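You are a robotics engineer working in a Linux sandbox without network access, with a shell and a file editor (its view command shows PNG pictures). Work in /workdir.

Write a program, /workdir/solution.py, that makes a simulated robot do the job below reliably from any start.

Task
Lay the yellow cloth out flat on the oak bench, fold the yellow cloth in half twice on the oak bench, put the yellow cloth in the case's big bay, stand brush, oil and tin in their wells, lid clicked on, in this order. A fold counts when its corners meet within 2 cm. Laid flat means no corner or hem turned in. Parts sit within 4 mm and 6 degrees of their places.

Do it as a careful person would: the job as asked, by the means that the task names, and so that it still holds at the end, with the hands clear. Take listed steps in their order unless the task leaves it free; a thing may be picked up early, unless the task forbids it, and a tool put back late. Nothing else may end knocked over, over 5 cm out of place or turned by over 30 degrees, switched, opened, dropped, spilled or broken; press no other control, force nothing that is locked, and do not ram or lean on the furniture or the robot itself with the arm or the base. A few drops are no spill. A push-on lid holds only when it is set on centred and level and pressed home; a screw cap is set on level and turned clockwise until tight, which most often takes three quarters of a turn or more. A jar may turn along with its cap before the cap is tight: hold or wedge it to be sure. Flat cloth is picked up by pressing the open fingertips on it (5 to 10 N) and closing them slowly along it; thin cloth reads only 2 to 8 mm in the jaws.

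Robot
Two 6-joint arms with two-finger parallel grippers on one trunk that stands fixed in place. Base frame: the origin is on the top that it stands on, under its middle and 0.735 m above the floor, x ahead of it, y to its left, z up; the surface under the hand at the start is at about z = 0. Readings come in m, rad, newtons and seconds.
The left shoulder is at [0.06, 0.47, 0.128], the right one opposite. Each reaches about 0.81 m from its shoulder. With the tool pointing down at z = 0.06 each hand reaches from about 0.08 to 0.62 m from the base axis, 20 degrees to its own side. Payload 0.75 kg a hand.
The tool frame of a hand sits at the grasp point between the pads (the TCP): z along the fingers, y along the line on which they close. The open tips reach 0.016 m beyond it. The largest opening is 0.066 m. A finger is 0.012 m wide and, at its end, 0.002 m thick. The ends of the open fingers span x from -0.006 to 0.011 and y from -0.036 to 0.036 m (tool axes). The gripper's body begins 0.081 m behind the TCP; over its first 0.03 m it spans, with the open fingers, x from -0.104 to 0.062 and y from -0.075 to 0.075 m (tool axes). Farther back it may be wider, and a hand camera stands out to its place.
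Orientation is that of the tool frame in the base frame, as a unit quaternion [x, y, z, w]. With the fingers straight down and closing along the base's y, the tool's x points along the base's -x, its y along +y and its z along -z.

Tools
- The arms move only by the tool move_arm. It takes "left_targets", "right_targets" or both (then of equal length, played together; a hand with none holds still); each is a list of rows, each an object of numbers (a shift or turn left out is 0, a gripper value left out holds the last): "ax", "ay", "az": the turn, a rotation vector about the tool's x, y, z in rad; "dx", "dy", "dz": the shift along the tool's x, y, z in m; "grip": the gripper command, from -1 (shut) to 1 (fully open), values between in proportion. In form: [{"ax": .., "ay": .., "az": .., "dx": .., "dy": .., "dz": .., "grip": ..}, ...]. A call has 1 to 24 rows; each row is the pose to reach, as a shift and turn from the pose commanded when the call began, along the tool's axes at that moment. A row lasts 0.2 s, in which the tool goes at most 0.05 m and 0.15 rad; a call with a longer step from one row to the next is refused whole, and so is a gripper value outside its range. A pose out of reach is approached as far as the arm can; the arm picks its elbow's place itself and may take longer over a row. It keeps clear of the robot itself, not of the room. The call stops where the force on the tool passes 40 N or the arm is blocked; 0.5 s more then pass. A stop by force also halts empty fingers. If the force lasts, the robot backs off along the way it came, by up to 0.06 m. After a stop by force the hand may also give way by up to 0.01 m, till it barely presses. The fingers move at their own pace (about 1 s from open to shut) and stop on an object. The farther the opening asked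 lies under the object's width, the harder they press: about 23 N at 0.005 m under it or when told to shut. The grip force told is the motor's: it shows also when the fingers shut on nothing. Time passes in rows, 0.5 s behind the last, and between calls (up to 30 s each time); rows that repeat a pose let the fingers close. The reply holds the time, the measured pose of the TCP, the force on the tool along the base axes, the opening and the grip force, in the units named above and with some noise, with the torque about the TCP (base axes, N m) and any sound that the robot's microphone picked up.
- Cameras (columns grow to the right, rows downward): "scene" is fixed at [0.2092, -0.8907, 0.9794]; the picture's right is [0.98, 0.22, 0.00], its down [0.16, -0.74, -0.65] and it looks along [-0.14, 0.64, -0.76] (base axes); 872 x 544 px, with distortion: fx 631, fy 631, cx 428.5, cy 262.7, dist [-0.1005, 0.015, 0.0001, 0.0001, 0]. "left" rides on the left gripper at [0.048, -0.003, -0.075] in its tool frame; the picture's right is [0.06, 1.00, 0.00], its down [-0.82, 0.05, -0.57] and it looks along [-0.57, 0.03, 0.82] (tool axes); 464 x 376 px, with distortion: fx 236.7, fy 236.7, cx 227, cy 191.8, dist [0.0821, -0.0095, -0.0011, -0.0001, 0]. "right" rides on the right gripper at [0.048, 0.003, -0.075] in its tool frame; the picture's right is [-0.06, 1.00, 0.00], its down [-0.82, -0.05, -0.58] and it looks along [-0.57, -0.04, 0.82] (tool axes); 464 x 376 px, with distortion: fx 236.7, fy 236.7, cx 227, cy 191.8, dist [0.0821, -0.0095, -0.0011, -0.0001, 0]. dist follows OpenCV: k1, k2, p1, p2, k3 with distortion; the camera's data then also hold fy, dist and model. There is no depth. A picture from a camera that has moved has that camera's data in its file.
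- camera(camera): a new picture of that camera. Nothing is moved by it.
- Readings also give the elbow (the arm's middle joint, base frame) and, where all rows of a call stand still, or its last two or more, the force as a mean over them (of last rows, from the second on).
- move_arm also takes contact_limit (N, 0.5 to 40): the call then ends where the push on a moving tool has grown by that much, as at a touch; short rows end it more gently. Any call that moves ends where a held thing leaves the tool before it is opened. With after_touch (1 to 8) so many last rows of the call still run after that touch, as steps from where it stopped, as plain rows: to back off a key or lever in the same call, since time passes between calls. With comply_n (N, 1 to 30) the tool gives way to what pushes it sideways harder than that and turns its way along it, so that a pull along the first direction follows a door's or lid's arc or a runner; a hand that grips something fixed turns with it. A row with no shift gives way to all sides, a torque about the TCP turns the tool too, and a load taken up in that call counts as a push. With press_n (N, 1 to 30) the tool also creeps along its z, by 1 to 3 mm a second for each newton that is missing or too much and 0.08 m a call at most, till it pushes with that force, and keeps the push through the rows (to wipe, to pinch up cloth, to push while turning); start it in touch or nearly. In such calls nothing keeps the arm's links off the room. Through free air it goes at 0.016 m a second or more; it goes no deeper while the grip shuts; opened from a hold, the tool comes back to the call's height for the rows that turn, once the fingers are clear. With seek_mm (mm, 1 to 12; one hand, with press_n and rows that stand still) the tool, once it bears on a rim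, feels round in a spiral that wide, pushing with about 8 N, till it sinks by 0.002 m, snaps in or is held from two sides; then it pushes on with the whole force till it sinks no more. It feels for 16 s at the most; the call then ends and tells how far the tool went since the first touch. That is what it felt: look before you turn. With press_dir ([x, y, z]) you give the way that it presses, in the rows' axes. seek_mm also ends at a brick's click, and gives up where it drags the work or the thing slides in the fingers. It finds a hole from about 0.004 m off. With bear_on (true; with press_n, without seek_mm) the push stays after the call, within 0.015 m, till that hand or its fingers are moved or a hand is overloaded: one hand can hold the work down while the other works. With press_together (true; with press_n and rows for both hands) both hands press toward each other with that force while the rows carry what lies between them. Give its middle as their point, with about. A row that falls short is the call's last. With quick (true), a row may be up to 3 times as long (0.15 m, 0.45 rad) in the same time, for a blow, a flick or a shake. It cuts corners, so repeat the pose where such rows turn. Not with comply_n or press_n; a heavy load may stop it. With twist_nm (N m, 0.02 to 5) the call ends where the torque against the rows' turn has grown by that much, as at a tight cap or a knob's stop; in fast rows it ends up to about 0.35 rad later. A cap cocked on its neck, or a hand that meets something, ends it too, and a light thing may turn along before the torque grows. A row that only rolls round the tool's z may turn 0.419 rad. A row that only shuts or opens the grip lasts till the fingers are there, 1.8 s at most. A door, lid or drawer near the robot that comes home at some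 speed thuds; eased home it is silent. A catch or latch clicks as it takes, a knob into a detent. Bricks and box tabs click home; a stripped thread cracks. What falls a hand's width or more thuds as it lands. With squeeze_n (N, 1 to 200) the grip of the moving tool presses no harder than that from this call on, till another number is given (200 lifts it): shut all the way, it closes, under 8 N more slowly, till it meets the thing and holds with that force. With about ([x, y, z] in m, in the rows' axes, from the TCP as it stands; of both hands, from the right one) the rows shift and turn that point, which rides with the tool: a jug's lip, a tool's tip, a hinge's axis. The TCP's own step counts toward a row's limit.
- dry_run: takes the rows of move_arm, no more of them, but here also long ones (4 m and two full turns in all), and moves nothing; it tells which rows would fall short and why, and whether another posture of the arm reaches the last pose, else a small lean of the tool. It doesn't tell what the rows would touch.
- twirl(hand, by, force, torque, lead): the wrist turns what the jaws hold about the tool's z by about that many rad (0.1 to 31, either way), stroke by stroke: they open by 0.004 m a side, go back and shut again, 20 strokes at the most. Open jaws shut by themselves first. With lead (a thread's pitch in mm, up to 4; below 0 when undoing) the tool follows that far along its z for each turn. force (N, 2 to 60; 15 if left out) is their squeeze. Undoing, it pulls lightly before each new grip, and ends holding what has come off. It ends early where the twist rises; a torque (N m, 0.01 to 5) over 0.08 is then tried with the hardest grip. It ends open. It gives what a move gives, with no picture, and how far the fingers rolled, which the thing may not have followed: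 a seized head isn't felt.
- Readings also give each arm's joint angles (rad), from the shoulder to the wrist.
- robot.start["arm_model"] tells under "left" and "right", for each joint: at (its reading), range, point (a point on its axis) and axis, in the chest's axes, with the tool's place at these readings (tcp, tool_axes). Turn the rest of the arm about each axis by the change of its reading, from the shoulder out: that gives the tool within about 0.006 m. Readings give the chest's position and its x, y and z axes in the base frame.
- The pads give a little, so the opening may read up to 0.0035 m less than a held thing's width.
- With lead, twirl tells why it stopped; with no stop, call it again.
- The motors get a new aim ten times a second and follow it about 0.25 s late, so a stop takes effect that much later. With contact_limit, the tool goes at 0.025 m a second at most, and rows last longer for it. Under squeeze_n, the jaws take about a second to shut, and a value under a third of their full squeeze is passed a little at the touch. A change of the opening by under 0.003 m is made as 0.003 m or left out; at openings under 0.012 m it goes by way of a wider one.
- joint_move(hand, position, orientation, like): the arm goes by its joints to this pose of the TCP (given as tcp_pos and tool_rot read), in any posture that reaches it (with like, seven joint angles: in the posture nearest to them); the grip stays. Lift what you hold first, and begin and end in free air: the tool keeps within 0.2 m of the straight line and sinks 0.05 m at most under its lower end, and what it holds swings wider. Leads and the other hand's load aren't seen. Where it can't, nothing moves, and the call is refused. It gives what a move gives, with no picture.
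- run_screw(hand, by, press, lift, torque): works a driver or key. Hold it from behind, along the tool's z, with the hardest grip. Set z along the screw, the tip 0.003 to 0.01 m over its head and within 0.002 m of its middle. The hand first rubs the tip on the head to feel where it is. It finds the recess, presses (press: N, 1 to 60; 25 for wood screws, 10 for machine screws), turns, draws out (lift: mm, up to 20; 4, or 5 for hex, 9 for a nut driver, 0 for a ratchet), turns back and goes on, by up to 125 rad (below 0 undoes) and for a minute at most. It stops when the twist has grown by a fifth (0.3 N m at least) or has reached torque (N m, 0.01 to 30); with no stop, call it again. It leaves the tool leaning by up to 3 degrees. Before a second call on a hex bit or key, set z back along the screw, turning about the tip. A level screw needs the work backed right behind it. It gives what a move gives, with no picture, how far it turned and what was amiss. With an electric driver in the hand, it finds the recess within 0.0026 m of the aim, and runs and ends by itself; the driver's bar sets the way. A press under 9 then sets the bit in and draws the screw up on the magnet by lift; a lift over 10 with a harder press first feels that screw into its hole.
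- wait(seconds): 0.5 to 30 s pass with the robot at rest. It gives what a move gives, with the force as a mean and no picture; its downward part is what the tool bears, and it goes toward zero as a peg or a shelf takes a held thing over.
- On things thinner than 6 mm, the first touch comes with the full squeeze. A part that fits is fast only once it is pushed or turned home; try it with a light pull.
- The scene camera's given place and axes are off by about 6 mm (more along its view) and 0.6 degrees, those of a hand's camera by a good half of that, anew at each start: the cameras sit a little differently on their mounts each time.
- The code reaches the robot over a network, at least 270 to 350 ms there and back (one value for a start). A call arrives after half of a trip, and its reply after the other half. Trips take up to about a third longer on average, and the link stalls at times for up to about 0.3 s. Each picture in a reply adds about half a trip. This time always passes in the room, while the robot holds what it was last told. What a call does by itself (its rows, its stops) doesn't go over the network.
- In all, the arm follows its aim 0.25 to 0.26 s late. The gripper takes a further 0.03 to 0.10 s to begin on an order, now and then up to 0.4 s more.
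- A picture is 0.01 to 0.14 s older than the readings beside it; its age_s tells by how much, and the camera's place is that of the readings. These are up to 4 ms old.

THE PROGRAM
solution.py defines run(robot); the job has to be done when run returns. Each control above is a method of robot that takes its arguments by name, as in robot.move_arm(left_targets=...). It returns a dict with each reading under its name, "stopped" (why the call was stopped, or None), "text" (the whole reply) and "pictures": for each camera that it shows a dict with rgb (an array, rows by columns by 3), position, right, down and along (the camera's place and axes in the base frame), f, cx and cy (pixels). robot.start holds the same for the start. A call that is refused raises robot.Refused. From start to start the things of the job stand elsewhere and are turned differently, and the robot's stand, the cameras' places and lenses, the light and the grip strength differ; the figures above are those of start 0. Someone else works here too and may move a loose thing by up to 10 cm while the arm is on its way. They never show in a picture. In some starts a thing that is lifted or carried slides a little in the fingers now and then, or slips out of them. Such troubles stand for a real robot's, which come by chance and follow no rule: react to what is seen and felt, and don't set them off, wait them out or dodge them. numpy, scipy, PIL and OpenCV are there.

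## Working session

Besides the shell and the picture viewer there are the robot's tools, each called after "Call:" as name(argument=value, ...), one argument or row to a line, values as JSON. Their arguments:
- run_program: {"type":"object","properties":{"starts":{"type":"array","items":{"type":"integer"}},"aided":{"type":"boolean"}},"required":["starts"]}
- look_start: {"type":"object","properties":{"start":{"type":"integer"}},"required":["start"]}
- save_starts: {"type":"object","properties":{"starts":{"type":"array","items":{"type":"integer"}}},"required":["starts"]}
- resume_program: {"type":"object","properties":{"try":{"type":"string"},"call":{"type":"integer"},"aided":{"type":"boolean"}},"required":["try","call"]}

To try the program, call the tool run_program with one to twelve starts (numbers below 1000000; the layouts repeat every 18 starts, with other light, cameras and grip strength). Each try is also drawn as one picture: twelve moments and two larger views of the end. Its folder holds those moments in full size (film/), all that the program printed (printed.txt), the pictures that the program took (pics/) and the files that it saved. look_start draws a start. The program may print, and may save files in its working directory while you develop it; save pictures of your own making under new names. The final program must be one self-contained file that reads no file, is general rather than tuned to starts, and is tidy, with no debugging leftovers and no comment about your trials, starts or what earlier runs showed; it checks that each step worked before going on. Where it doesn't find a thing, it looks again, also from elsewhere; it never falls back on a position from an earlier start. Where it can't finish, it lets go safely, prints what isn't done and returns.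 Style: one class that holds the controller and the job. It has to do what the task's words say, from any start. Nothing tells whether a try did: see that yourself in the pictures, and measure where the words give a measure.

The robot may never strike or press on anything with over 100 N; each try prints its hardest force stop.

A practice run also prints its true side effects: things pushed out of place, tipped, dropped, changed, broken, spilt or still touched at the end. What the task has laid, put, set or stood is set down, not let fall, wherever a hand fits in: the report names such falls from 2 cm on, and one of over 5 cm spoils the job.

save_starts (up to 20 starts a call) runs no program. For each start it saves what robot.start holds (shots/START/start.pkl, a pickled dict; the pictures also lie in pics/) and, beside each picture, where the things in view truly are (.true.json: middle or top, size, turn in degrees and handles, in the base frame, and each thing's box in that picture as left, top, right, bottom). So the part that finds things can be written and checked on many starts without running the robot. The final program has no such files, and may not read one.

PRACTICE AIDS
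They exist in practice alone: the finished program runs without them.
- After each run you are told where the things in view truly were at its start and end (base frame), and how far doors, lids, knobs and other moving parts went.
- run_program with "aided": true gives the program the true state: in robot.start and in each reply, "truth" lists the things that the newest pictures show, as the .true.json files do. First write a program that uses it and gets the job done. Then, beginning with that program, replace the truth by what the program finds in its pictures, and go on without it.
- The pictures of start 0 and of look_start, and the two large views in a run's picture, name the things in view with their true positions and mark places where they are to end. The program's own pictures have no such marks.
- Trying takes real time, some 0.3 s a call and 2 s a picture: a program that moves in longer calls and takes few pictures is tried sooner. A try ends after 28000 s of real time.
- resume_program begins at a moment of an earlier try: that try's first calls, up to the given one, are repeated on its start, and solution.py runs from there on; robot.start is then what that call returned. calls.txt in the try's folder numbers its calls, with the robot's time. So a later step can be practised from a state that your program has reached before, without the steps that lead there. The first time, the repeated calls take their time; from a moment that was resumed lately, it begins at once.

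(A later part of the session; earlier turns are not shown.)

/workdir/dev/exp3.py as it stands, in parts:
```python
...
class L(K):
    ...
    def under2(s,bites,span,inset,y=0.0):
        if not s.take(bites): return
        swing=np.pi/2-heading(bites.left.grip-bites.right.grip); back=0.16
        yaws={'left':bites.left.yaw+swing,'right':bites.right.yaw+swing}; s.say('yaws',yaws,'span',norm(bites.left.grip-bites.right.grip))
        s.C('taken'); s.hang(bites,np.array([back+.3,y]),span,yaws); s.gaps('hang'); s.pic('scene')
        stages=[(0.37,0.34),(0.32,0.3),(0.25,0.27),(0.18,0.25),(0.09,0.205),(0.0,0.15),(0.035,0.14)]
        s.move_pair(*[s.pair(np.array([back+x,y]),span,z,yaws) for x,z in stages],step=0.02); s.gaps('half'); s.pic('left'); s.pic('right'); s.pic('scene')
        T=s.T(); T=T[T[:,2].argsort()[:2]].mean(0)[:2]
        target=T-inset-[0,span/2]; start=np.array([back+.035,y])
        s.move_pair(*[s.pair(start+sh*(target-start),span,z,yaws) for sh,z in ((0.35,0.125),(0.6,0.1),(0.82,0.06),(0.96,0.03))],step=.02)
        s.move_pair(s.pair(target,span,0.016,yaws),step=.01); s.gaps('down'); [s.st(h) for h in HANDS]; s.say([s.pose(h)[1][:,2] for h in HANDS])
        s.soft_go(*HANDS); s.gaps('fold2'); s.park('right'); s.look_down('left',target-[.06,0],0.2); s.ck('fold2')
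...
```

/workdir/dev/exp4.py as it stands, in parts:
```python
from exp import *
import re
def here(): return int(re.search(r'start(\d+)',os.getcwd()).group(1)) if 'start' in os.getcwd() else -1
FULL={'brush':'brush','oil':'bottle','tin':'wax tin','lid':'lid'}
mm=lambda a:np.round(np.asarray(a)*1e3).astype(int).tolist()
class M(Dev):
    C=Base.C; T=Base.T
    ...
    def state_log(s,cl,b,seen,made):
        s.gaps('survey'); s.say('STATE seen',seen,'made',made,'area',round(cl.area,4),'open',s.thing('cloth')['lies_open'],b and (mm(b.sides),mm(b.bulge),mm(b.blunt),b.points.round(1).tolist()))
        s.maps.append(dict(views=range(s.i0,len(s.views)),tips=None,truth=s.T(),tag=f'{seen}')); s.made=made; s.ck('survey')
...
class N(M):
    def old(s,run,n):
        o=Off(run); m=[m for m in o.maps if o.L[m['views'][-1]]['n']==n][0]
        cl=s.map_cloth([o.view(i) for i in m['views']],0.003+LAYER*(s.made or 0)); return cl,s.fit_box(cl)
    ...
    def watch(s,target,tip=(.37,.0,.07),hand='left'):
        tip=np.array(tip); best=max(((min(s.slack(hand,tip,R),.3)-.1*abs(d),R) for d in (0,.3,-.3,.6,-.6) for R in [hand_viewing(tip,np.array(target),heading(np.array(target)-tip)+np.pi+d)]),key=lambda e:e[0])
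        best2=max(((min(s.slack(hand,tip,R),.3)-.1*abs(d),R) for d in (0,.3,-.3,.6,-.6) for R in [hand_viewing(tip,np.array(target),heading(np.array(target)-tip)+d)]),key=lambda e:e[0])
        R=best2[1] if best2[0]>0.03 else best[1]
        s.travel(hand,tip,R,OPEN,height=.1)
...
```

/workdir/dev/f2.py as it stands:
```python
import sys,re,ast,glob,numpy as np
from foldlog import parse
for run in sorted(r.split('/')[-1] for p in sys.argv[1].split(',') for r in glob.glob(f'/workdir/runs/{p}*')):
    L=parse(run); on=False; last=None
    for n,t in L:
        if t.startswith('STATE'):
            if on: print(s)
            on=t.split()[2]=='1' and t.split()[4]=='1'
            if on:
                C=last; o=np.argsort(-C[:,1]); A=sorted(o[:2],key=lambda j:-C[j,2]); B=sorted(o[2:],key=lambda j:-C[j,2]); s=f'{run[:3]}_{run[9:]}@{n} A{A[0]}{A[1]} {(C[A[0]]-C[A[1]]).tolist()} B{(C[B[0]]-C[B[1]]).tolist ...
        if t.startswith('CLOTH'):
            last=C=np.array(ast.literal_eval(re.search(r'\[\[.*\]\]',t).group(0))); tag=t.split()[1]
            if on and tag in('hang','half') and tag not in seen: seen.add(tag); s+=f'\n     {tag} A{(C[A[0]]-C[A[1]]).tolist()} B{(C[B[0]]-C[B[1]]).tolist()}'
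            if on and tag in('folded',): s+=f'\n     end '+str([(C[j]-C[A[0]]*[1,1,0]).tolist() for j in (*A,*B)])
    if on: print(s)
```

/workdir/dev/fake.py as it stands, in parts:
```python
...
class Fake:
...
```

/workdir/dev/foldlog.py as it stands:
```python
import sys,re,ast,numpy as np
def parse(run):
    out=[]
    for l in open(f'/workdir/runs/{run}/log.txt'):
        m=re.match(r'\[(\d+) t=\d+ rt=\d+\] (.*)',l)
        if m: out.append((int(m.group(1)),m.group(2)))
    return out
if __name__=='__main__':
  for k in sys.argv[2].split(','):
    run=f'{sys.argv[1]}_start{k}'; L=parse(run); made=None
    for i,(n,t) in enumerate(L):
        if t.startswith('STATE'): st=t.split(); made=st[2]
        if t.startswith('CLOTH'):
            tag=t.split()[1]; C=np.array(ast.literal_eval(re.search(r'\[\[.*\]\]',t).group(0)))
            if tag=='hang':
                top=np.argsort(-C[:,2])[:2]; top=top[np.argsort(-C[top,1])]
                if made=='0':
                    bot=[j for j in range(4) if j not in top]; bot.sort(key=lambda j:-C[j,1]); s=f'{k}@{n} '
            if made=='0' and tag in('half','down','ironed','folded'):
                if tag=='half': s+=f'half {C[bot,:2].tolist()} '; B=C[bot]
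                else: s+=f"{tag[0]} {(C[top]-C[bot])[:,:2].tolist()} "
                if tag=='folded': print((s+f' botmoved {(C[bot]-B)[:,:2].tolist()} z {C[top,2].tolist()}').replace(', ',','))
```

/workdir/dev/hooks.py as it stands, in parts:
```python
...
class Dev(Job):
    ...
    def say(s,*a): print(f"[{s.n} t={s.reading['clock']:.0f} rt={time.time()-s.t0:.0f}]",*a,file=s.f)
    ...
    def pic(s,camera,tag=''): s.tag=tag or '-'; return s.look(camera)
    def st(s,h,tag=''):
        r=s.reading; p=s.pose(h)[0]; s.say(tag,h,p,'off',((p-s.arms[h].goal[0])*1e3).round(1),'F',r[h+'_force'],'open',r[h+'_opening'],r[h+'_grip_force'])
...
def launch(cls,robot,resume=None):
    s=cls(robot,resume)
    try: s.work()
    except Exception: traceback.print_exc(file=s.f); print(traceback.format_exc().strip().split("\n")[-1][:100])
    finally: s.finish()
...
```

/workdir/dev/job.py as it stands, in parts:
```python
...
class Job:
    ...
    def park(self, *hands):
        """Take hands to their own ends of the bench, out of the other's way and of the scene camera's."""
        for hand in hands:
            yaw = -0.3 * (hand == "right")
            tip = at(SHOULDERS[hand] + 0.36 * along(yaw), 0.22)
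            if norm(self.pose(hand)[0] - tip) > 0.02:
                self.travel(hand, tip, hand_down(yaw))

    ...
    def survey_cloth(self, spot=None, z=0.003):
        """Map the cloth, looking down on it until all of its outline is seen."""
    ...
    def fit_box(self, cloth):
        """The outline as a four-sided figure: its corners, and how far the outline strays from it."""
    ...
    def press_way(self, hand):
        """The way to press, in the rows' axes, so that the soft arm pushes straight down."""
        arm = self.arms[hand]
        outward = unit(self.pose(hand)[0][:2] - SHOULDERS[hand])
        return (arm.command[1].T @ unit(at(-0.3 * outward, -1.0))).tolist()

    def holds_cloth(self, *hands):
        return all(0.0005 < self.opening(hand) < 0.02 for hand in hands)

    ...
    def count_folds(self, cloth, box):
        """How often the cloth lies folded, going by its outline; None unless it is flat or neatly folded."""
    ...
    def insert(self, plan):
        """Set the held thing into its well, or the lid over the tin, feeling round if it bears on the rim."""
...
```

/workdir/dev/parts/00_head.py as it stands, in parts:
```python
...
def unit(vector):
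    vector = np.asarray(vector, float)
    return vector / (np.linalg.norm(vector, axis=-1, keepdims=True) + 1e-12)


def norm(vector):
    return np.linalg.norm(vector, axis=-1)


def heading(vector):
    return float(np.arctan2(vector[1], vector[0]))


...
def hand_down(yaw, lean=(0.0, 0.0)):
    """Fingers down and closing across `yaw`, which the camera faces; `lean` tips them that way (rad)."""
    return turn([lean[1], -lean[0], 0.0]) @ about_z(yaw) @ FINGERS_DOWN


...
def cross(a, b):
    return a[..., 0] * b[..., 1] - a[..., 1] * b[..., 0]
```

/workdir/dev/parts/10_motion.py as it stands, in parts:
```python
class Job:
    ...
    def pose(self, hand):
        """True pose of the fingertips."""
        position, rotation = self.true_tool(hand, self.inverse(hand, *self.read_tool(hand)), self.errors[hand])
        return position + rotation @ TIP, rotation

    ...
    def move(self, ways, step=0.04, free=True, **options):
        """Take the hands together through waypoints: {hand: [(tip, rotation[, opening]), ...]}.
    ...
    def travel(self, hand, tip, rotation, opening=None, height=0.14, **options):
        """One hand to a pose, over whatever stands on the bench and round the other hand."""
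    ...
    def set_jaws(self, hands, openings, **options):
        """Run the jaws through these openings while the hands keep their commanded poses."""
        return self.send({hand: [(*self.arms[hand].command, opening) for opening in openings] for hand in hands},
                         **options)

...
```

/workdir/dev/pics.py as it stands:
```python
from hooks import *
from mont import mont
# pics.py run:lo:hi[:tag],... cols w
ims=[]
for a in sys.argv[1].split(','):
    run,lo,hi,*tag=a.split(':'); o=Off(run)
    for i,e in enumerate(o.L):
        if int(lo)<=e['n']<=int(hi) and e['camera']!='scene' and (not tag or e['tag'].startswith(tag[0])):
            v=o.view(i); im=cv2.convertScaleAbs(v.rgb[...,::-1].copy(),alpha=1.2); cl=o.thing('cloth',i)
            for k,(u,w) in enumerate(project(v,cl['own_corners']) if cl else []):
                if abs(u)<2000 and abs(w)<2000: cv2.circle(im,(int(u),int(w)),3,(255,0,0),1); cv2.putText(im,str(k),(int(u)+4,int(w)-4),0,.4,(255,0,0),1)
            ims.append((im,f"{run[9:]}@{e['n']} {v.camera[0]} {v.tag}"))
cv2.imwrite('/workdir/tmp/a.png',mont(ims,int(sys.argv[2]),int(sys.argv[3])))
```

View /workdir/start0/pics/000_scene.png

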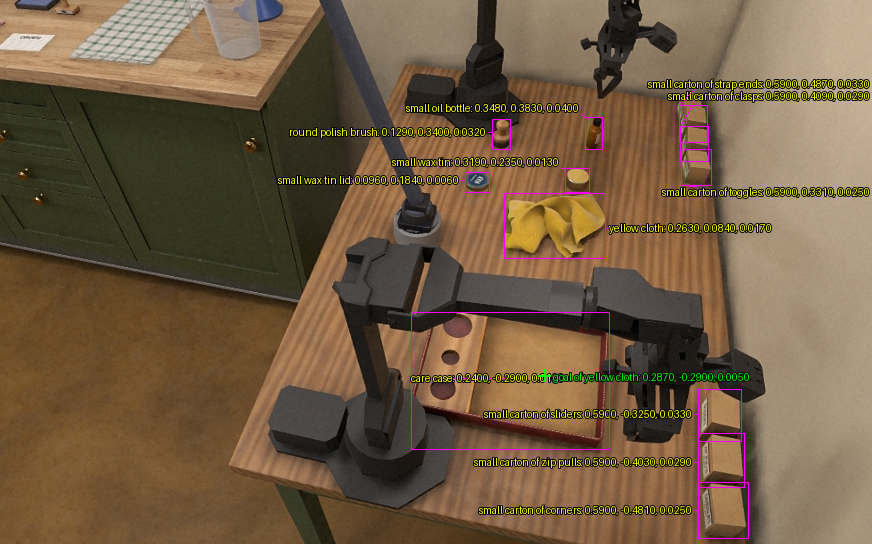

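```bash
cd /workdir/dev; python3 f2.py 052,046,040 | cut -c1-150; which gcc cc g++ clang; python3 -c "import mujoco" ; python3 -c "import numba"
```

```text
040_13@120 A23 [-11, 4, 7] B[4, 14, 5]
     hang A[-47, 91, 35] B[-13, 56, 98]
     half A[-123, 246, -18] B[-47, 49, 102]
040_13@329 A12 [8, 2, 4] B[-4, 13, 10]
     hang A[14, 8, 3] B[-6, 10, 17]
     half A[10, -2, -3] B[-2, 7, 20]
     end [[0, 0, 1], [-10, 0, 4], [-6, -1, 21], [-1, -2, 11]]
040_14@124 A30 [-3, 3, 9] B[-15, 6, 1]
     hang A[2, -5, 9] B[-21, 29, 69]
     half A[-14, -35, 10] B[-169, 71, 144]
040_15@136 A30 [-6, 6, 9] B[-3, 10, 13]
     hang A[-15, -3, 11] B[0, 6, 14]
     half A[-7, 3, 0] B[1, 2, 14]
     end [[0, 0, 1], [8, -3, 1], [-4, -3, 19], [-6, -7, 3]]
040_20@129 A23 [-13, 12, 7] B[6, 18, 3]
     hang A[-4, -26, -11] B[6, -127, -94]
     half A[9, -29, 0] B[1, -115, -95]
     end [[0, 0, 1], [-8, 25, 1], [-106, -108, 6], [-2, 13, 7]]
040_21@311 A30 [-5, 7, 0] B[-8, 7, 1]
     hang A[-19, -5, 14] B[11, 8, 17]
     half A[-25, 21, 1] B[10, -5, 20]
040_22@204 A10 [-6, 15, 8] B[-1, 13, 13]
     hang A[-23, 18, 10] B[-5, 4, 4]
     half A[-13, 18, -3] B[-3, 5, 5]
     end [[0, 0, 1], [12, -18, 4], [0, 0, 12], [-6, 3, 12]]
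040_7@87 A30 [-5, 7, 12] B[2, 7, 0]
040_7@106 A30 [-4, 7, 12] B[6, 1, 0]
     hang A[27, 26, 27] B[-7, 5, 0]
     half A[-50, 67, 0] B[-5, 6, 4]
052_12@277 A01 [-6, 5, 4] B[5, -7, 1]
     hang A[26, -39, -33] B[-4, 4, 7]
     half A[38, -41, -11] B[-1, 3, 10]
     end [[0, 0, 1], [-36, 48, 12], [-29, 41, 2], [-46, 35, 7]]
052_13@263 A30 [-1, 6, 3] B[5, 5, 7]
     hang A[-5, 23, 8] B[-5, 7, -1]
     half A[-25, 25, 4] B[-5, 6, 2]
     end [[0, 0, 6], [20, -29, 10], [-9, 1, 9], [-23, -33, 2]]
052_13@512 A12 [-21, -7, 10] B[0, 0, 11]
     hang A[-19, -11, 26] B[-13, 12, 23]
     half A[-22, -13, 0] B[-6, 8, 28]
     end [[0, 0, 1], [22, 13, 4], [-2, 18, 17], [-16, 7, 3]]
052_2@377 A01 [15, -13, 8] B[-26, -3, 16]
     hang A[-55, 55, 22] B[-5, -1, 33]
     half A[-42, 80, -11] B[7, -6, 33]
052_3@185 A12 [-21, -1, 3] B[1, -4, 3]
     hang A[-26, 6, 13] B[5, 0, -9]
     half A[-20, 9, -7] B[3, -3, -7]
     end [[0, 0, 1], [20, -10, 6], [12, -22, 11], [13, -17, 13]]
052_4@457 A30 [-3, -11, 1] B[-9, 9, 7]
     hang A[-5, 14, 17] B[-2, 2, 7]
     half A[-23, 11, 5] B[0, 1, 8]
052_6@518 A01 [7, 15, 1] B[-6, 3, 17]
     hang A[-2, 3, -24] B[-11, 10, 20]
     half A[37, 7, 2] B[-5, 8, 24]
     end [[0, 0, 2], [-35, -5, 3], [-7, -7, 17], [-17, -19, 3]]which: no gcc in (/usr/local/sbin:/usr/local/bin:/usr/sbin:/usr/bin:/sbin:/bin)
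which: no cc in (/usr/local/sbin:/usr/local/bin:/usr/sbin:/usr/bin:/sbin:/bin)
which: no g++ in (/usr/local/sbin:/usr/local/bin:/usr/sbin:/usr/bin:/sbin:/bin)
which: no clang in (/usr/local/sbin:/usr/local/bin:/usr/sbin:/usr/bin:/sbin:/bin)
Traceback (most recent call last):
  File "<string>", line 1, in <module>
    import numba
ModuleNotFoundError: No module named 'numba'
```

```bash
cd /workdir/dev; python3 pics.py 052_start4:450:480,052_start12:270:308 4 420; ls ../runs/052_start4/film
```

```text
00_0s.png
01_56s.png
02_103s.png
03_203s.png
04_299s.png
05_433s.png
06_563s.png
07_666s.png
08_787s.png
09_1006s.png
10_1185s.png
11_1332s.png
```

```bash
cd /tmp; python3 -c "import mujoco; print(mujoco.__version__)"; python3 --version; nproc
```

```text
3.10.0
Python 3.13.15
2
```

View /workdir/tmp/a.png

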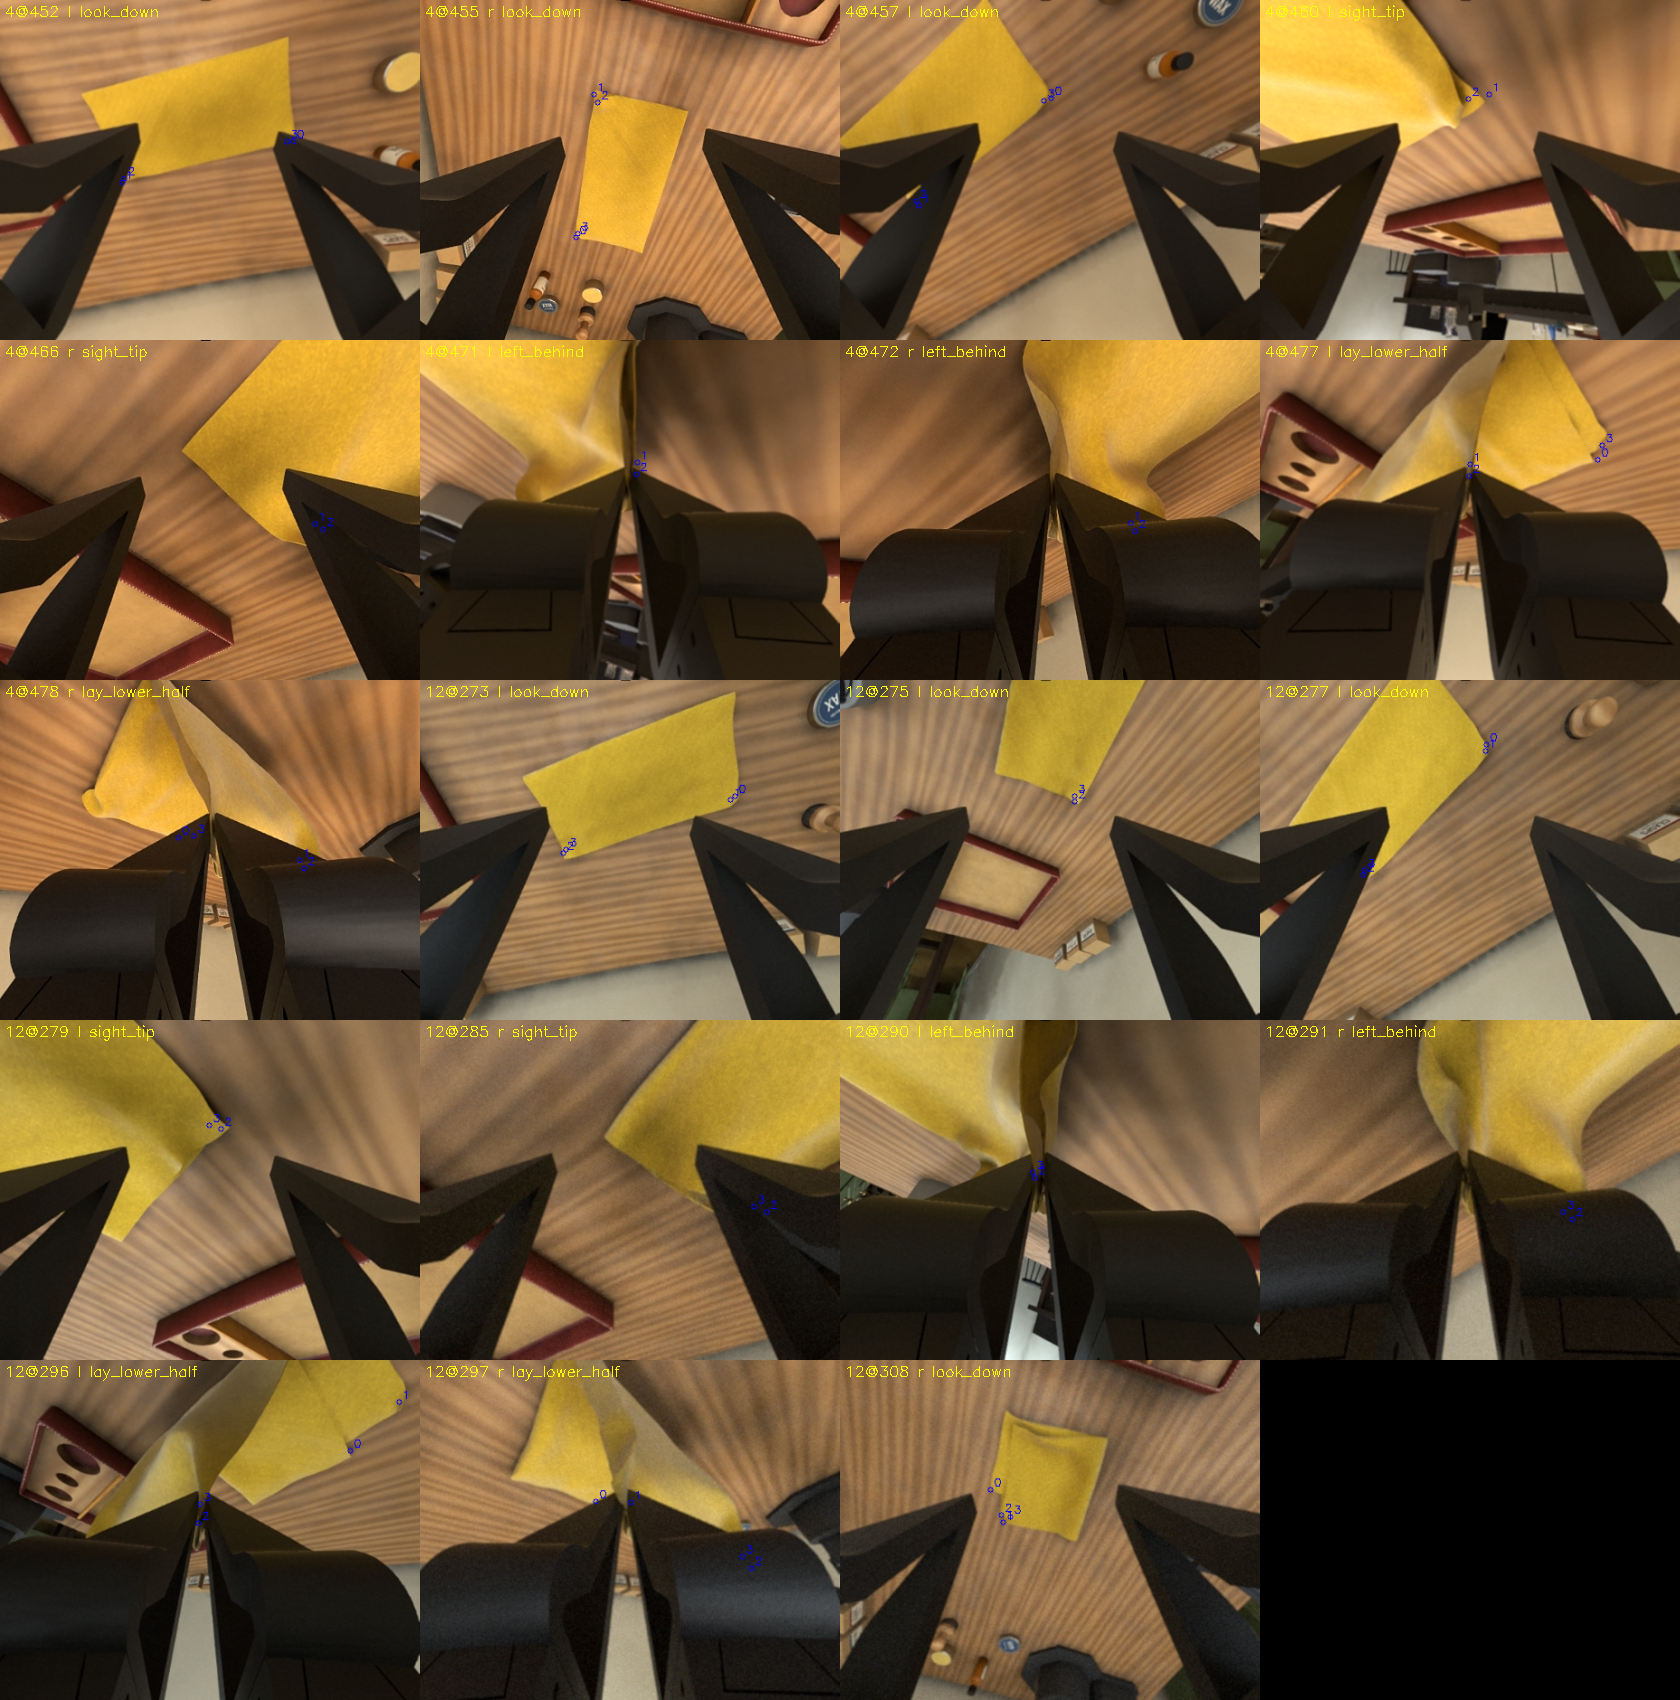

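```bash
mkdir -p /workdir/sim && cd /workdir/sim && cat > cl.py <<'EOF'
# my own rough cloth + two floating grippers, for trying motions
import mujoco, numpy as np, cv2, time
from scipy.spatial.transform import Rotation as Rot
def build(n=13,side=0.30,radius=0.001,mass=0.02,young=3e4,thick=0.001,dt=0.002,fric=1.0,bench=0.6,damp=0.0,margin=0.0,edge='0.004 1',solref='0.004 1',pad=1.5,extra='',jd=0.0,solver='CG',it=50,cone='pyramidal'):
    v=[]
    for x,y,z in [(.005,0,0),(-.005,0,0),(.005,.002,0),(-.005,.002,0),(.005,0,.036),(-.011,0,.036),(.005,.0255,.021),(-.008,.0255,.021),(.005,.04,.036),(-.011,.04,.036)]: v.append((x,y,z))
    mesh=lambda sg:' '.join(f'{x} {sg*y} {z}' for x,y,z in v)
    hands=''
    for h in 'LR':
        hands+=f'''<body name="m{h}" mocap="true" pos="0 {0.5 if h=='L' else -0.5} 0.3"/>
        <body name="h{h}" pos="0 {0.5 if h=='L' else -0.5} 0.3" gravcomp="1"><freejoint/><inertial pos="0 0 0" mass="0.5" diaginertia="0.003 0.003 0.003"/>
         <body gravcomp="1"><joint name="a{h}" type="slide" axis="0 1 0" range="0 0.033" damping="30" armature="0.1"/><geom name="a{h}" type="mesh" mesh="fa" mass="0.02" friction="{pad}" solref="{solref}" condim="3"/></body>
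         <body gravcomp="1"><joint name="b{h}" type="slide" axis="0 -1 0" range="0 0.033" damping="30" armature="0.1"/><geom name="b{h}" type="mesh" mesh="fb" mass="0.02" friction="{pad}" solref="{solref}" condim="3"/></body></body>'''
    xml=f'''<mujoco><option timestep="{dt}" integrator="implicitfast" solver="{solver}" iterations="{it}" tolerance="1e-7" cone="{cone}" jacobian="sparse"/><size memory="100M"/>
    <asset><mesh name="fa" vertex="{mesh(1)}"/><mesh name="fb" vertex="{mesh(-1)}"/></asset>
    <worldbody><geom name="bench" type="plane" size="1 1 .1" friction="{bench}" priority="1" solref="{solref}"/>{hands}
    <flexcomp name="c" type="grid" count="{n} {n} 1" spacing="{side/(n-1)} {side/(n-1)} 0.01" pos="0 0 {radius+0.001}" dim="2" radius="{radius}" mass="{mass}">
      <edge equality="true" damping="{damp}" solref="{edge}"/><elasticity young="{young}" poisson="0" thickness="{thick}" elastic2d="bend" {extra}/>
      <contact selfcollide="auto" internal="false" condim="3" friction="{fric}" solref="{solref}" margin="{margin}"/></flexcomp></worldbody>
    <equality>{''.join(f'<weld body1="m{h}" body2="h{h}" solref="0.02 1"/><joint joint1="a{h}" joint2="b{h}" solref="0.004 1"/>' for h in 'LR')}</equality>
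    <actuator>{''.join(f'<position joint="{j}{h}" kp="3000" forcerange="-12 12"/>' for h in 'LR' for j in 'ab')}</actuator></mujoco>'''
    m=mujoco.MjModel.from_xml_string(xml); m.dof_damping[16:]=jd
    return m
if __name__=='__main__':
    m=build(); d=mujoco.MjData(m); t=time.time()
    for i in range(500): mujoco.mj_step(m,d)
    print(time.time()-t,d.ncon,d.flexvert_xpos[[0,12,156,168]],m.nv)
EOF
python3 cl.py
```

```text
0.5233659744262695 58 [[-0.1500158  -0.15008348  0.00080774]
 [-0.15001164  0.14991076  0.00097896]
 [ 0.14970819 -0.14994916  0.00098831]
 [ 0.14984239  0.14991841  0.00097975]] 523
```

```bash
cd /workdir/sim && cat >> cl.py <<'EOF'
EOF
cat > s.py <<'EOF'
from cl import *
np.set_printoptions(precision=1,suppress=True,linewidth=150)
def along(a): return np.array([np.cos(a),np.sin(a)])
def at(p,z): return np.array([p[0],p[1],z])
def hd(yaw,lean=(0,0)): return Rot.from_rotvec([lean[1],-lean[0],0])*Rot.from_rotvec([0,0,yaw])
mm=lambda a:np.round(np.asarray(a)*1e3).astype(int).tolist()
class S:
    def __init__(s,**k):
        s.m=build(**k); s.d=mujoco.MjData(s.m); s.n=k.get('n',13); s.ims=[]; n=s.n; s.cs=[0,n-1,n*n-1,n*n-n]
        s.p={'L':(np.array([0,.5,.3]),hd(0),.06),'R':(np.array([0,-.5,.3]),hd(0),.06)}; s.tri=s.m.flex_elem.reshape(-1,3); s.run({},0.3)
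    def V(s): return s.d.flexvert_xpos.copy()
    def C(s): return s.V()[s.cs]
    def put(s,h,p,R,w):
        i='LR'.index(h); s.d.mocap_pos[i]=p; s.d.mocap_quat[i]=np.roll(R.as_quat(),1); s.d.ctrl[2*i:2*i+2]=w/2 if w>0 else -.004
    def jump(s,h,p,R,w):
        i='LR'.index(h); s.p[h]=(np.array(p),R,w); s.d.qpos[9*i:9*i+9]=np.r_[p,np.roll(R.as_quat(),1),w/2,w/2]; s.put(h,p,R,w)
    def run(s,goal,T):
        N=max(1,int(T/0.01)); sub=int(round(.01/s.m.opt.timestep))
        G={h:[a if b is None else b for a,b in zip(s.p[h],list(goal.get(h,()))+[None]*3)] for h in 'LR'}
        rv={h:(s.p[h][1].inv()*G[h][1]).as_rotvec() for h in 'LR'}
        for k in range(1,N+1):
            for h in 'LR':
                a,b=s.p[h],G[h]; u=k/N
                s.put(h,a[0]+u*(np.array(b[0])-a[0]),a[1]*Rot.from_rotvec(u*rv[h]),a[2]+u*(b[2]-a[2]))
            mujoco.mj_step(s.m,s.d,sub)
        s.p={h:(np.array(G[h][0]),G[h][1],G[h][2]) for h in 'LR'}
    def go(s,goal,v=0.1): s.run(goal,max(0.2,max(np.linalg.norm(np.array(g[0])-s.p[h][0]) for h,g in goal.items() if g[0] is not None)/v))
    def open(s,h): i='LR'.index(h); return s.d.qpos[9*i+7]+s.d.qpos[9*i+8]
    def pinch(s,bites,w=.042,out=.01,deep=.003,z=0.0,tilt={}):
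        B={h:(np.array(p[:2]),along(a),hd(a+np.pi/2,tilt.get(h,(0,0)))) for h,(p,a) in bites.items()}
        for h,(p,e,R) in B.items(): s.jump(h,at(p+(w/2-out)*e,.04),R,w)
        s.go({h:(at(p+(w/2-out)*e,z-deep),) for h,(p,e,R) in B.items()},.08); s.run({},.2)
        s.run({h:(at(p+(w-out)*e,z-deep),None,0.) for h,(p,e,R) in B.items()},1.2); s.run({},.3)
        s.go({h:(at(p+(w-out)*e,.02),) for h,(p,e,R) in B.items()}); return {h:round(s.open(h)*1e3,1) for h in B}
    def save(s): return (s.d.qpos.copy(),dict(s.p))
    def load(s,st):
        s.d.qpos[:]=st[0]; s.d.qvel[:]=0; s.p=dict(st[1]); [s.put(h,*s.p[h]) for h in 'LR']; mujoco.mj_forward(s.m,s.d)
    def snap(s,tag='',az=-1.2,el=.6,c=None,span=.42,W=380):
        V=s.V(); c=(V.min(0)+V.max(0))/2 if c is None else np.array(c)
        f=-np.array([np.cos(az)*np.cos(el),np.sin(az)*np.cos(el),np.sin(el)]); r=np.cross(f,[0,0,1]); r/=np.linalg.norm(r); u=np.cross(r,f)
        P=lambda X:np.c_[W/2+(X-c)@r*W/span,W/2-(X-c)@u*W/span]
        im=np.full((W,W,3),235,np.uint8); T=[]
        for t in s.tri:
            X=V[t]; nrm=np.cross(X[1]-X[0],X[2]-X[0]); nrm/=np.linalg.norm(nrm)+1e-12; sh=.6+.4*abs(nrm@[.3,.3,.9])
            T.append((-X[:,2].mean() if el>.3 else X.mean(0)@f,X,np.array([60,210,250] if nrm@f<0 else [230,170,90])*sh))
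        for _,X,col in sorted(T,key=lambda e:-e[0]):
            q=(P(X)*16).astype(np.int32); cv2.fillPoly(im,[q],col.tolist(),cv2.LINE_AA,4); cv2.polylines(im,[q],True,(70,70,70),1,cv2.LINE_AA,4)
        for g in range(s.m.ngeom):
            if s.m.geom_type[g]==7:
                i=s.m.geom_dataid[g]; X=s.m.mesh_vert[s.m.mesh_vertadr[i]:][:s.m.mesh_vertnum[i]]@s.d.geom_xmat[g].reshape(3,3).T+s.d.geom_xpos[g]
                cv2.polylines(im,[cv2.convexHull(P(X).astype(np.int32))],True,(0,0,0),2)
        for k,q in enumerate(P(s.C())): cv2.circle(im,tuple(q.astype(int).tolist()),3,(0,0,255),-1)
        cv2.putText(im,tag,(4,14),0,.5,(0,0,0),1); s.ims.append(im)
def sheet(ims,cols=4,f='/workdir/tmp/a.png'):
    ims=ims+[ims[0]*0]*(-len(ims)%cols); cv2.imwrite(f,np.vstack([np.hstack(ims[i:i+cols]) for i in range(0,len(ims),cols)]))
EOF
cat > a1.py <<'EOF'
from s import *
import sys
s=S(**eval(sys.argv[1])); t=time.time(); C=s.C()
print(s.pinch({'L':(C[2],-2.36),'R':(C[3],2.36)}),mm(s.C())); s.snap('pinch',c=s.p['L'][0],span=.12,az=2.36,el=.1)
def pair(x,z,sp=.278,v=.1): s.go({'L':([x,sp/2,z],),'R':([x,-sp/2,z],)},v)
for x,z in ((.12,.05),(.11,.13),(.1,.22),(.1,.34)): pair(x,z,v=.15)
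s.snap('hang'); b=-.2
for x,z in ((.32,.3),(.25,.27),(.18,.25),(.09,.205),(0,.15),(.035,.14)): pair(b+x,z)
s.snap('half'); C=s.C(); print(mm(C)); e=C[:2,0].mean()-.025
for u,z in ((.35,.125),(.6,.1),(.82,.06),(.96,.03),(1,.012)): pair(b+.035+u*(e-b-.035),z)
s.snap('down'); s.run({h:(None,None,.016) for h in 'LR'},.4); pair(e+.012,.016,v=.04); pair(e+.024,.06,v=.04); s.run({},.5)
s.snap('rel'); print(mm(s.C()),time.time()-t,s.d.time,s.d.ncon); sheet(s.ims)
EOF
timeout 500 python3 a1.py "{}"
```

```text
{'L': np.float64(-0.2), 'R': np.float64(-0.2)} [[-153, -154, 1], [-157, 147, 1], [143, 142, 1], [123, -130, 1]]
[[-152, -154, 0], [-159, 146, 1], [141, 152, 1], [130, -145, 1]]
[[-152, -154, 1], [-159, 146, 1], [141, 152, 1], [148, -148, 1]] 7.301753044128418 12.920000000000984 50
```

```bash
cd /workdir/sim && python3 - <<'EOF'
s=open('cl.py').read()
s=s.replace("cone='pyramidal'):","cone='pyramidal',imp='0.99 0.999 0.001',arm=0.0,ratio=1):")
s=s.replace('solref="{solref}"','solref="{solref}" solimp="{imp}"').replace('solref="{edge}"','solref="{edge}" solimp="0.99 0.99 0.001"').replace('cone="{cone}"','cone="{cone}" impratio="{ratio}"')
s=s.replace("m.dof_damping[16:]=jd","m.dof_damping[16:]=jd; m.dof_armature[16:]=arm; mujoco.mj_setConst(m,mujoco.MjData(m))")
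s=s.replace('solref="0.02 1"','solref="0.04 1"')
open('cl.py','w').write(s)
EOF
(timeout 200 python3 a1.py "dict(arm=0.002)" &  timeout 200 python3 a1.py "dict(solver='Newton',it=20,imp='0.999 0.9999 0.001')"; wait)
```

```text
{'L': np.float64(-0.0), 'R': np.float64(-0.0)} [[-148, -172, 1], [-170, 127, 1], [128, 131, 1], [127, -128, 29]]
[[-29, -312, 1], [213, -230, 3], [230, 24, 1], [-39, -36, 3]]
[[-29, -312, 1], [213, -230, 3], [230, 24, 1], [-39, -36, 3]] 5.464444398880005 14.300000000001445 70
{'L': np.float64(-0.0), 'R': np.float64(-0.0)} [[-154, -152, -1], [-154, 148, 1], [146, 147, 1], [136, -132, 1]]
[[-155, -153, 1], [-154, 147, 1], [146, 147, 1], [138, -128, 1]]
[[-155, -153, 1], [-154, 147, 1], [146, 146, 1], [139, -128, 1]] 24.712700366973877 12.920000000000984 52
```

```bash
cd /workdir/sim && cat > a2.py <<'EOF'
from s import *
import sys
s=S(**eval(sys.argv[1])); t=time.time(); C=s.C(); p=C[3][:2]; a=2.36; e=along(a); w=.042; R=hd(a+np.pi/2); deep=float(sys.argv[2])
sn=lambda tag:s.snap(tag+' %.1f z%.1f'%(s.open('R')*1e3,s.d.qpos[11]*1e3),c=at(p+.025*e,.02),span=.12,az=a+np.pi/2,el=.25,W=300)
s.jump('R',at(p+(w/2-.01)*e,.02),R,w); s.go({'R':(at(p+(w/2-.01)*e,-deep),)},.05); s.run({},.2); sn('')
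for u in (.3,.5,.7,.85,1): s.run({'R':(at(p+(w/2*(1+u)-.01)*e,-deep),None,w*(1-u))},.3); sn(str(u))
s.run({},.3); sn('hold'); s.go({'R':(at(p+.032*e,.03),)}); sn('up'); print(mm(s.C()[3]),s.open('R'),time.time()-t); sheet(s.ims)
EOF
timeout 200 python3 a2.py "dict(arm=0.002,cone='elliptic',ratio=10,solver='Newton',it=20)" 0.001
```

```text
[132, -132, 1] -4.4769787563265084e-06 15.765045881271362
```

View /workdir/tmp/a.png

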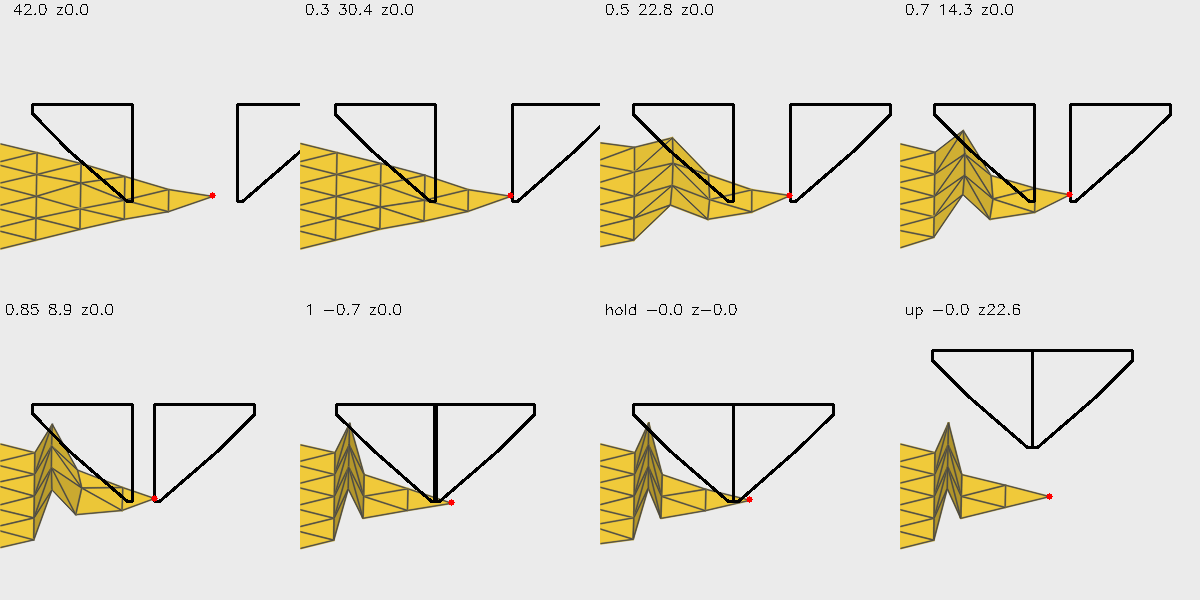

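```bash
cd /workdir/dev
grep -n "STATE\|CHECKPOINT" ../runs/040_start13/log.txt | head -8 | cut -c1-200; ls ../runs/040_start13/*.pkl ../runs/048*/ ; cat ../runs/046_start13/solution.py; cat t10.py; sed -n 1,60p fake.py; grep -n "def park" -A22 parts/20_calib.py parts/10_motion.py | cut -c1-170
```

```text
10:[10 t=20 rt=29] STATE seen None made None area 0.0276 open 0.3 ([140, 275, 151, 169], 36, [5, 21, 55, 3], [2.8, 3.1, 3.0, 2.0])
11:[10 t=20 rt=29] CHECKPOINT survey 10
26:[46 t=101 rt=300] STATE seen None made None area 0.0368 open 0.4 ([262, 267, 339, 663], 54, [265, 3, 8, 50], [2.8, 2.3, 2.0, 3.0])
27:[46 t=101 rt=300] CHECKPOINT survey 46
47:[87 t=189 rt=544] STATE seen 0 made None area 0.0972 open 0.98 ([313, 315, 309, 311], 3, [3, 4, 4, 3], [2.2, 2.0, 2.0, 2.0])
48:[87 t=189 rt=544] CHECKPOINT survey 87
78:[120 t=258 rt=719] STATE seen 1 made 1 area 0.0473 open 0.5 ([313, 140, 324, 159], 4, [5, 1, 8, 13], [2.0, 2.0, 2.5, 2.5])
79:[120 t=258 rt=719] CHECKPOINT survey 120
../runs/040_start13/ck_10.pkl
../runs/040_start13/ck_120.pkl
../runs/040_start13/ck_161.pkl
../runs/040_start13/ck_198.pkl
../runs/040_start13/ck_247.pkl
../runs/040_start13/ck_296.pkl
../runs/040_start13/ck_329.pkl
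../runs/040_start13/ck_354.pkl
../runs/040_start13/ck_371.pkl
../runs/040_start13/ck_46.pkl
../runs/040_start13/ck_87.pkl
../runs/040_start13/log.pkl

../runs/048_start13/:
calls.txt
film
film.png
log.pkl
log.txt
pics
printed.txt
solution.py
import sys; sys.path.insert(0,'/workdir/dev')
from exp4 import *
class Exp(N):
    def work(s):
        s.floor=dict.fromkeys(HANDS,0.); s.chance=np.random.default_rng(0)
        cl,box=s.old('040_start13',120)
        b=s.plan_second_fold(box); s.say(b.left.tilt,b.right.tilt,b.cost,b.waiting[:,2])
        s.fold(FOLDS[1],b)
        cl=s.survey_cloth(np.array([.26,-.03]),.007); box=s.fit_box(cl); s.state_log(cl,box,2,2)
        s.stow(box)
        cl=s.survey_cloth(s.from_case(BAY_MIDDLE)[:2],0.01); s.state_log(cl,s.fit_box(cl),None,None)
def run(robot): launch(Exp,robot,'/workdir/runs/040_start13/ck_120.pkl')
import sys; sys.path.insert(0,'/workdir/dev'); sys.path.insert(0,'/workdir')
from fake import *
import solution
os.chdir('/workdir/tmp')
solution.Exp.calibrate_on=lambda s,h,L:[s.aim(h,*x) for x in L]
solution.Exp.cal=solution.Exp.calibrate
solution.Exp.ck=lambda s,t="":0
solution.Exp.sight_tip=lambda s,h,b:b.point
solution.run(Fake(int(sys.argv[1]) if len(sys.argv)>1 else 7))
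print(open('log.txt').read()[-150:])
"""kinematic stand-in robot, to catch plain errors before a run"""
import sys; sys.path.insert(0,'/workdir/dev')
from hooks import *
class Fake:
    class Refused(Exception): pass
    def __init__(s,k):
        s.start=pickle.load(open(f'/workdir/shots/{k}/start.pkl','rb')); s.r={k:v for k,v in s.start.items() if k not in('pictures','arm_model')}
        import json,glob
        s.start['truth']=s.r['truth']=json.load(open(glob.glob(f'/workdir/shots/{k}/pics/*scene*.true.json')[0]))
        T=s.r['truth']; s.start['truth']=s.r['truth']=T if isinstance(T,list) else T['things']
        s.r['text']=''; s.r['stopped']=None
    def move_arm(s,**k):
        for h in HANDS:
            rows=k.get(h+'_targets')
            if not rows: continue
            assert len(rows)<=24
            r=rows[-1]; R=Rotation.from_quat(s.r[h+'_tool_rot']).as_matrix()
            s.r[h+'_tcp_pos']=np.array(s.r[h+'_tcp_pos'])+R@[r['dx'],r['dy'],r['dz']]
            s.r[h+'_tool_rot']=Rotation.from_matrix(R@turn([r['ax'],r['ay'],r['az']])).as_quat()
            if 'grip' in r: s.r[h+'_opening']=max(.002,(r['grip']+1)/2*OPEN)
        s.r['clock']+=.2*len(k.get('left_targets') or k['right_targets'])+.8
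        return dict(s.r)
    def joint_move(s,**k): return dict(s.r)
    def wait(s,**k): return dict(s.r)
    def camera(s,camera): return dict(pictures={camera:s.start['pictures'][camera]},text='',stopped=None)
    def dry_run(s,**k): return dict(text='',stopped=None)
parts/20_calib.py:274:    def park(self, *hands):
parts/20_calib.py-275-        """Take hands to their own ends of the bench, out of the other's way and of the scene camera's."""
parts/20_calib.py-276-        for hand in hands:
parts/20_calib.py-277-            yaw = -0.3 * (hand == "right")
parts/20_calib.py-278-            tip = at(SHOULDERS[hand] + 0.36 * along(yaw), 0.22)
parts/20_calib.py-279-            if norm(self.pose(hand)[0] - tip) > 0.02:
parts/20_calib.py-280-                self.travel(hand, tip, hand_down(yaw))
parts/20_calib.py-281-
```

```bash
cd /workdir/dev; cat > exp6.py <<'EOF'
from exp5 import *
class Q(N):
    def fix(s):
        for k,v in dict(floor=dict.fromkeys(HANDS,0.),chance=np.random.default_rng(0),heard='',missed=[],heap=None,retry=False).items(): s.__dict__.setdefault(k,v)
    def gather(s,bites,opening,layers,force=8,eye=None):
        """bites {hand:(xy,R)}: symmetric closing"""
        s.move({h:[(at(p,z),R,opening) for z in (0.035,0.007+PRESSED_LAYER*layers)] for h,(p,R) in bites.items()},step=0.008)
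        for h in bites:
            ops=np.linspace(opening,0,int(opening/0.006)+1)
            if s.set_jaws([h],[opening]*4+list(ops)+[0.]*5,press_n=force,press_dir=s.press_way(h)): s.set_jaws([h],[0.]*3)
            s.st(h,'closed'); s.C('closed'); s.floor[h]=s.pose(h)[0][2]-PRESSED_LAYER*layers
        s.move({h:[(at(p,0.02),R)]*2 for h,(p,R) in bites.items()})
        return s.holds_cloth(*bites)
    def result(s,spot,z,tag):
        cl=s.survey_cloth(np.array(spot),z); box=s.fit_box(cl); s.state_log(cl,box,s.count_folds(cl,box),tag); return cl,box
EOF
cat > ../solution.py <<'EOF'
import sys; sys.path.insert(0,'/workdir/dev')
from exp6 import *
class Exp(Q):
    def work(s):
        s.fix(); cl,box=s.old('040_start13',120); s.C('start')
        mid=box.corners.mean(0); sides=np.roll(box.corners,-1,0)-box.corners; e=unit(sides[box.sides.argmax()]); e*=-np.sign(e[1]); s.say(mm(box.corners),e)
        h='right'; yaw=heading(e)+np.pi/2; R=hand_down(yaw); p=mid+.01*along(yaw)
        s.park('left'); s.watch(at(mid+.05*e,.04),tip=(.5,.2,.12))
        s.travel(h,at(p,.05),R,.05,height=.09)
        s.gather({h:(p,R)},.05,2); s.pic('left','closed')
        for u,z in ((0,.06),(-.01,.11),(-.04,.16)):
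            s.go(h,(at(p+u*e,z),R),step=.015); s.C(f'z{z}'); s.pic('left',f'z{z}')
        for part in (((-.01,.125),(.03,.105),(.07,.09)),((.12,.05),(.15,.02),(.16,.014))):
            s.go(h,*[(at(p+u*e,z),R) for u,z in part],step=.012); s.C('lay'); s.pic('left','lay')
        s.go(h,*[(at(p+u*e,z),R,.016) for u,z in ((.16,.014),(.16,.014),(.175,.018),(.195,.025),(.2,.06))],step=.008); s.C('rel'); s.pic('left','rel')
        s.result(p+.1*e,.007,2)
def run(robot): launch(Exp,robot,'/workdir/runs/040_start13/ck_120.pkl')
EOF
cat > tq.py <<'EOF'
import sys; sys.path.insert(0,'/workdir/dev'); sys.path.insert(0,'/workdir')
from fake import *
import solution
os.chdir('/workdir/tmp')
E=solution.Exp
E.calibrate_on=lambda s,h,L:[s.aim(h,*x) for x in L]
E.cal=E.calibrate
E.ck=lambda s,t="":0
E.sight_tip=lambda s,h,b:b.point
solution.run(Fake(int(sys.argv[1]) if len(sys.argv)>1 else 13))
L=open('log.txt').read().split('\n'); print('\n'.join(l[:200] for l in L if 'tight' in l or 'Error' in l or 'File' in l or 'PLAN' in l)); print(L[-2])
EOF
python3 tq.py 13
```

```text
[121 t=3 rt=1] tight way left -0.29 [0.2095 0.6099 0.2526] [0.5  0.2  0.12] [ 0.6144 -0.1129  0.0514 -0.2995] [ 0.9094 -0.4224  1.8098 -0.1886  1.5985 -0.0836] [-0.2291  1.5815  0.0005 -1.5629  2.3027
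[123 t=10 rt=2] tight way right -0.304 [ 0.3904 -0.4619  0.1916] [0.2752 0.0946 0.05  ] [ 0.3496  0.0445  0.0984 -0.3139] [-0.0033  0.1272  1.5352  0.002   1.4912 -0.0034] [ 1.2241  1.3657 -0.0139 -0.
[161 t=105 rt=6] END
```

```bash
cd /workdir/dev; python3 - <<'EOF'
s=open('../solution.py').read()
s=s.replace("e*=-np.sign(e[1])","e*=np.sign(e[1])").replace("h='right'; yaw=heading(e)+np.pi/2","h='left'; yaw=heading(e)-np.pi/2")
s=s.replace("s.park('left'); s.watch(at(mid+.05*e,.04),tip=(.5,.2,.12))","s.park('right'); s.watch(at(mid+.03*e,.04),tip=(.44,-.08,.13),hand='right')").replace("s.pic('left'","s.pic('right'")
open('../solution.py','w').write(s)
s=open('tq.py').read()
s=s.replace("solution.run(Fake(int(sys.argv[1]) if len(sys.argv)>1 else 13))","""import re
F=Fake(int(sys.argv[1]) if len(sys.argv)>1 else 13); m=re.search(r"'(/workdir/runs/.*pkl)'",open('/workdir/solution.py').read())
if m:
    r=pickle.load(open(m[1],'rb'))['reading']; F.r.update({k:v for k,v in r.items() if k not in('text','stopped','pictures')}); F.start.update(F.r)
solution.run(F)""")
open('tq.py','w').write(s)
EOF
python3 tq.py 13
```

```text
[154 t=304 rt=4] END
```

Call:
resume_program(
  try="040_start13",
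  call=120,
  aided=true,
)

```text
start 13: the program ran to its end; ended at 303 s after 22 calls; force stops 0; side effects: none; picture: runs/053_start13/film.png
truly, at the start (base frame, m): yellow cloth middle [0.238, 0.033, 0.016], its own corners [[0.206, 0.069, 0.001], [0.161, -0.026, 0.001], [0.299, -0.038, 0.001], [0.265, 0.174, 0.002]], 30% lying open; oak bench top [0.225, 0.035, 0.0], turned -90.0 degrees; small wax tin middle [-0.005, 0.255, 0.013], turned 74.0 degrees; small oil bottle middle [0.24, 0.317, 0.04], turned -78.0 degrees; round polish brush middle [0.412, 0.261, 0.032], turned -137.0 degrees; small wax tin lid middle [0.277, 0.457, 0.006], turned 69.0 degrees; small carton of corners middle [0.59, -0.481, 0.025], turned -86.0 degrees; small carton of zip pulls middle [0.59, -0.403, 0.029], turned -90.0 degrees; small carton of sliders middle [0.59, -0.325, 0.033], turned -93.0 degrees; care case middle [0.24, -0.29, 0.016], turned -90.0 degrees; small carton of toggles middle [0.59, 0.331, 0.025], turned -85.0 degrees; small carton of clasps middle [0.59, 0.409, 0.029], turned -93.0 degrees
truly, at the end (base frame, m): yellow cloth middle [0.28, 0.165, 0.011], its own corners [[0.36, 0.014, 0.001], [0.336, 0.123, 0.001], [0.331, 0.125, 0.001], [0.318, 0.25, 0.001]], 27% lying open; oak bench top [0.225, 0.035, 0.0], turned -90.0 degrees; case's big bay top [0.287, -0.29, 0.005], turned -90.0 degrees; small wax tin middle [-0.005, 0.255, 0.013], turned 74.0 degrees; small oil bottle middle [0.24, 0.318, 0.04], turned -77.0 degrees; round polish brush middle [0.412, 0.261, 0.032], turned -137.0 degrees; small wax tin lid middle [0.277, 0.457, 0.006], turned 69.0 degrees; small carton of sliders middle [0.59, -0.325, 0.033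], turned -93.0 degrees; care case middle [0.24, -0.29, 0.016], turned -90.0 degrees; small carton of zip pulls middle [0.59, -0.403, 0.029], turned -90.0 degrees; small carton of toggles middle [0.59, 0.331, 0.025], turned -85.0 degrees
```

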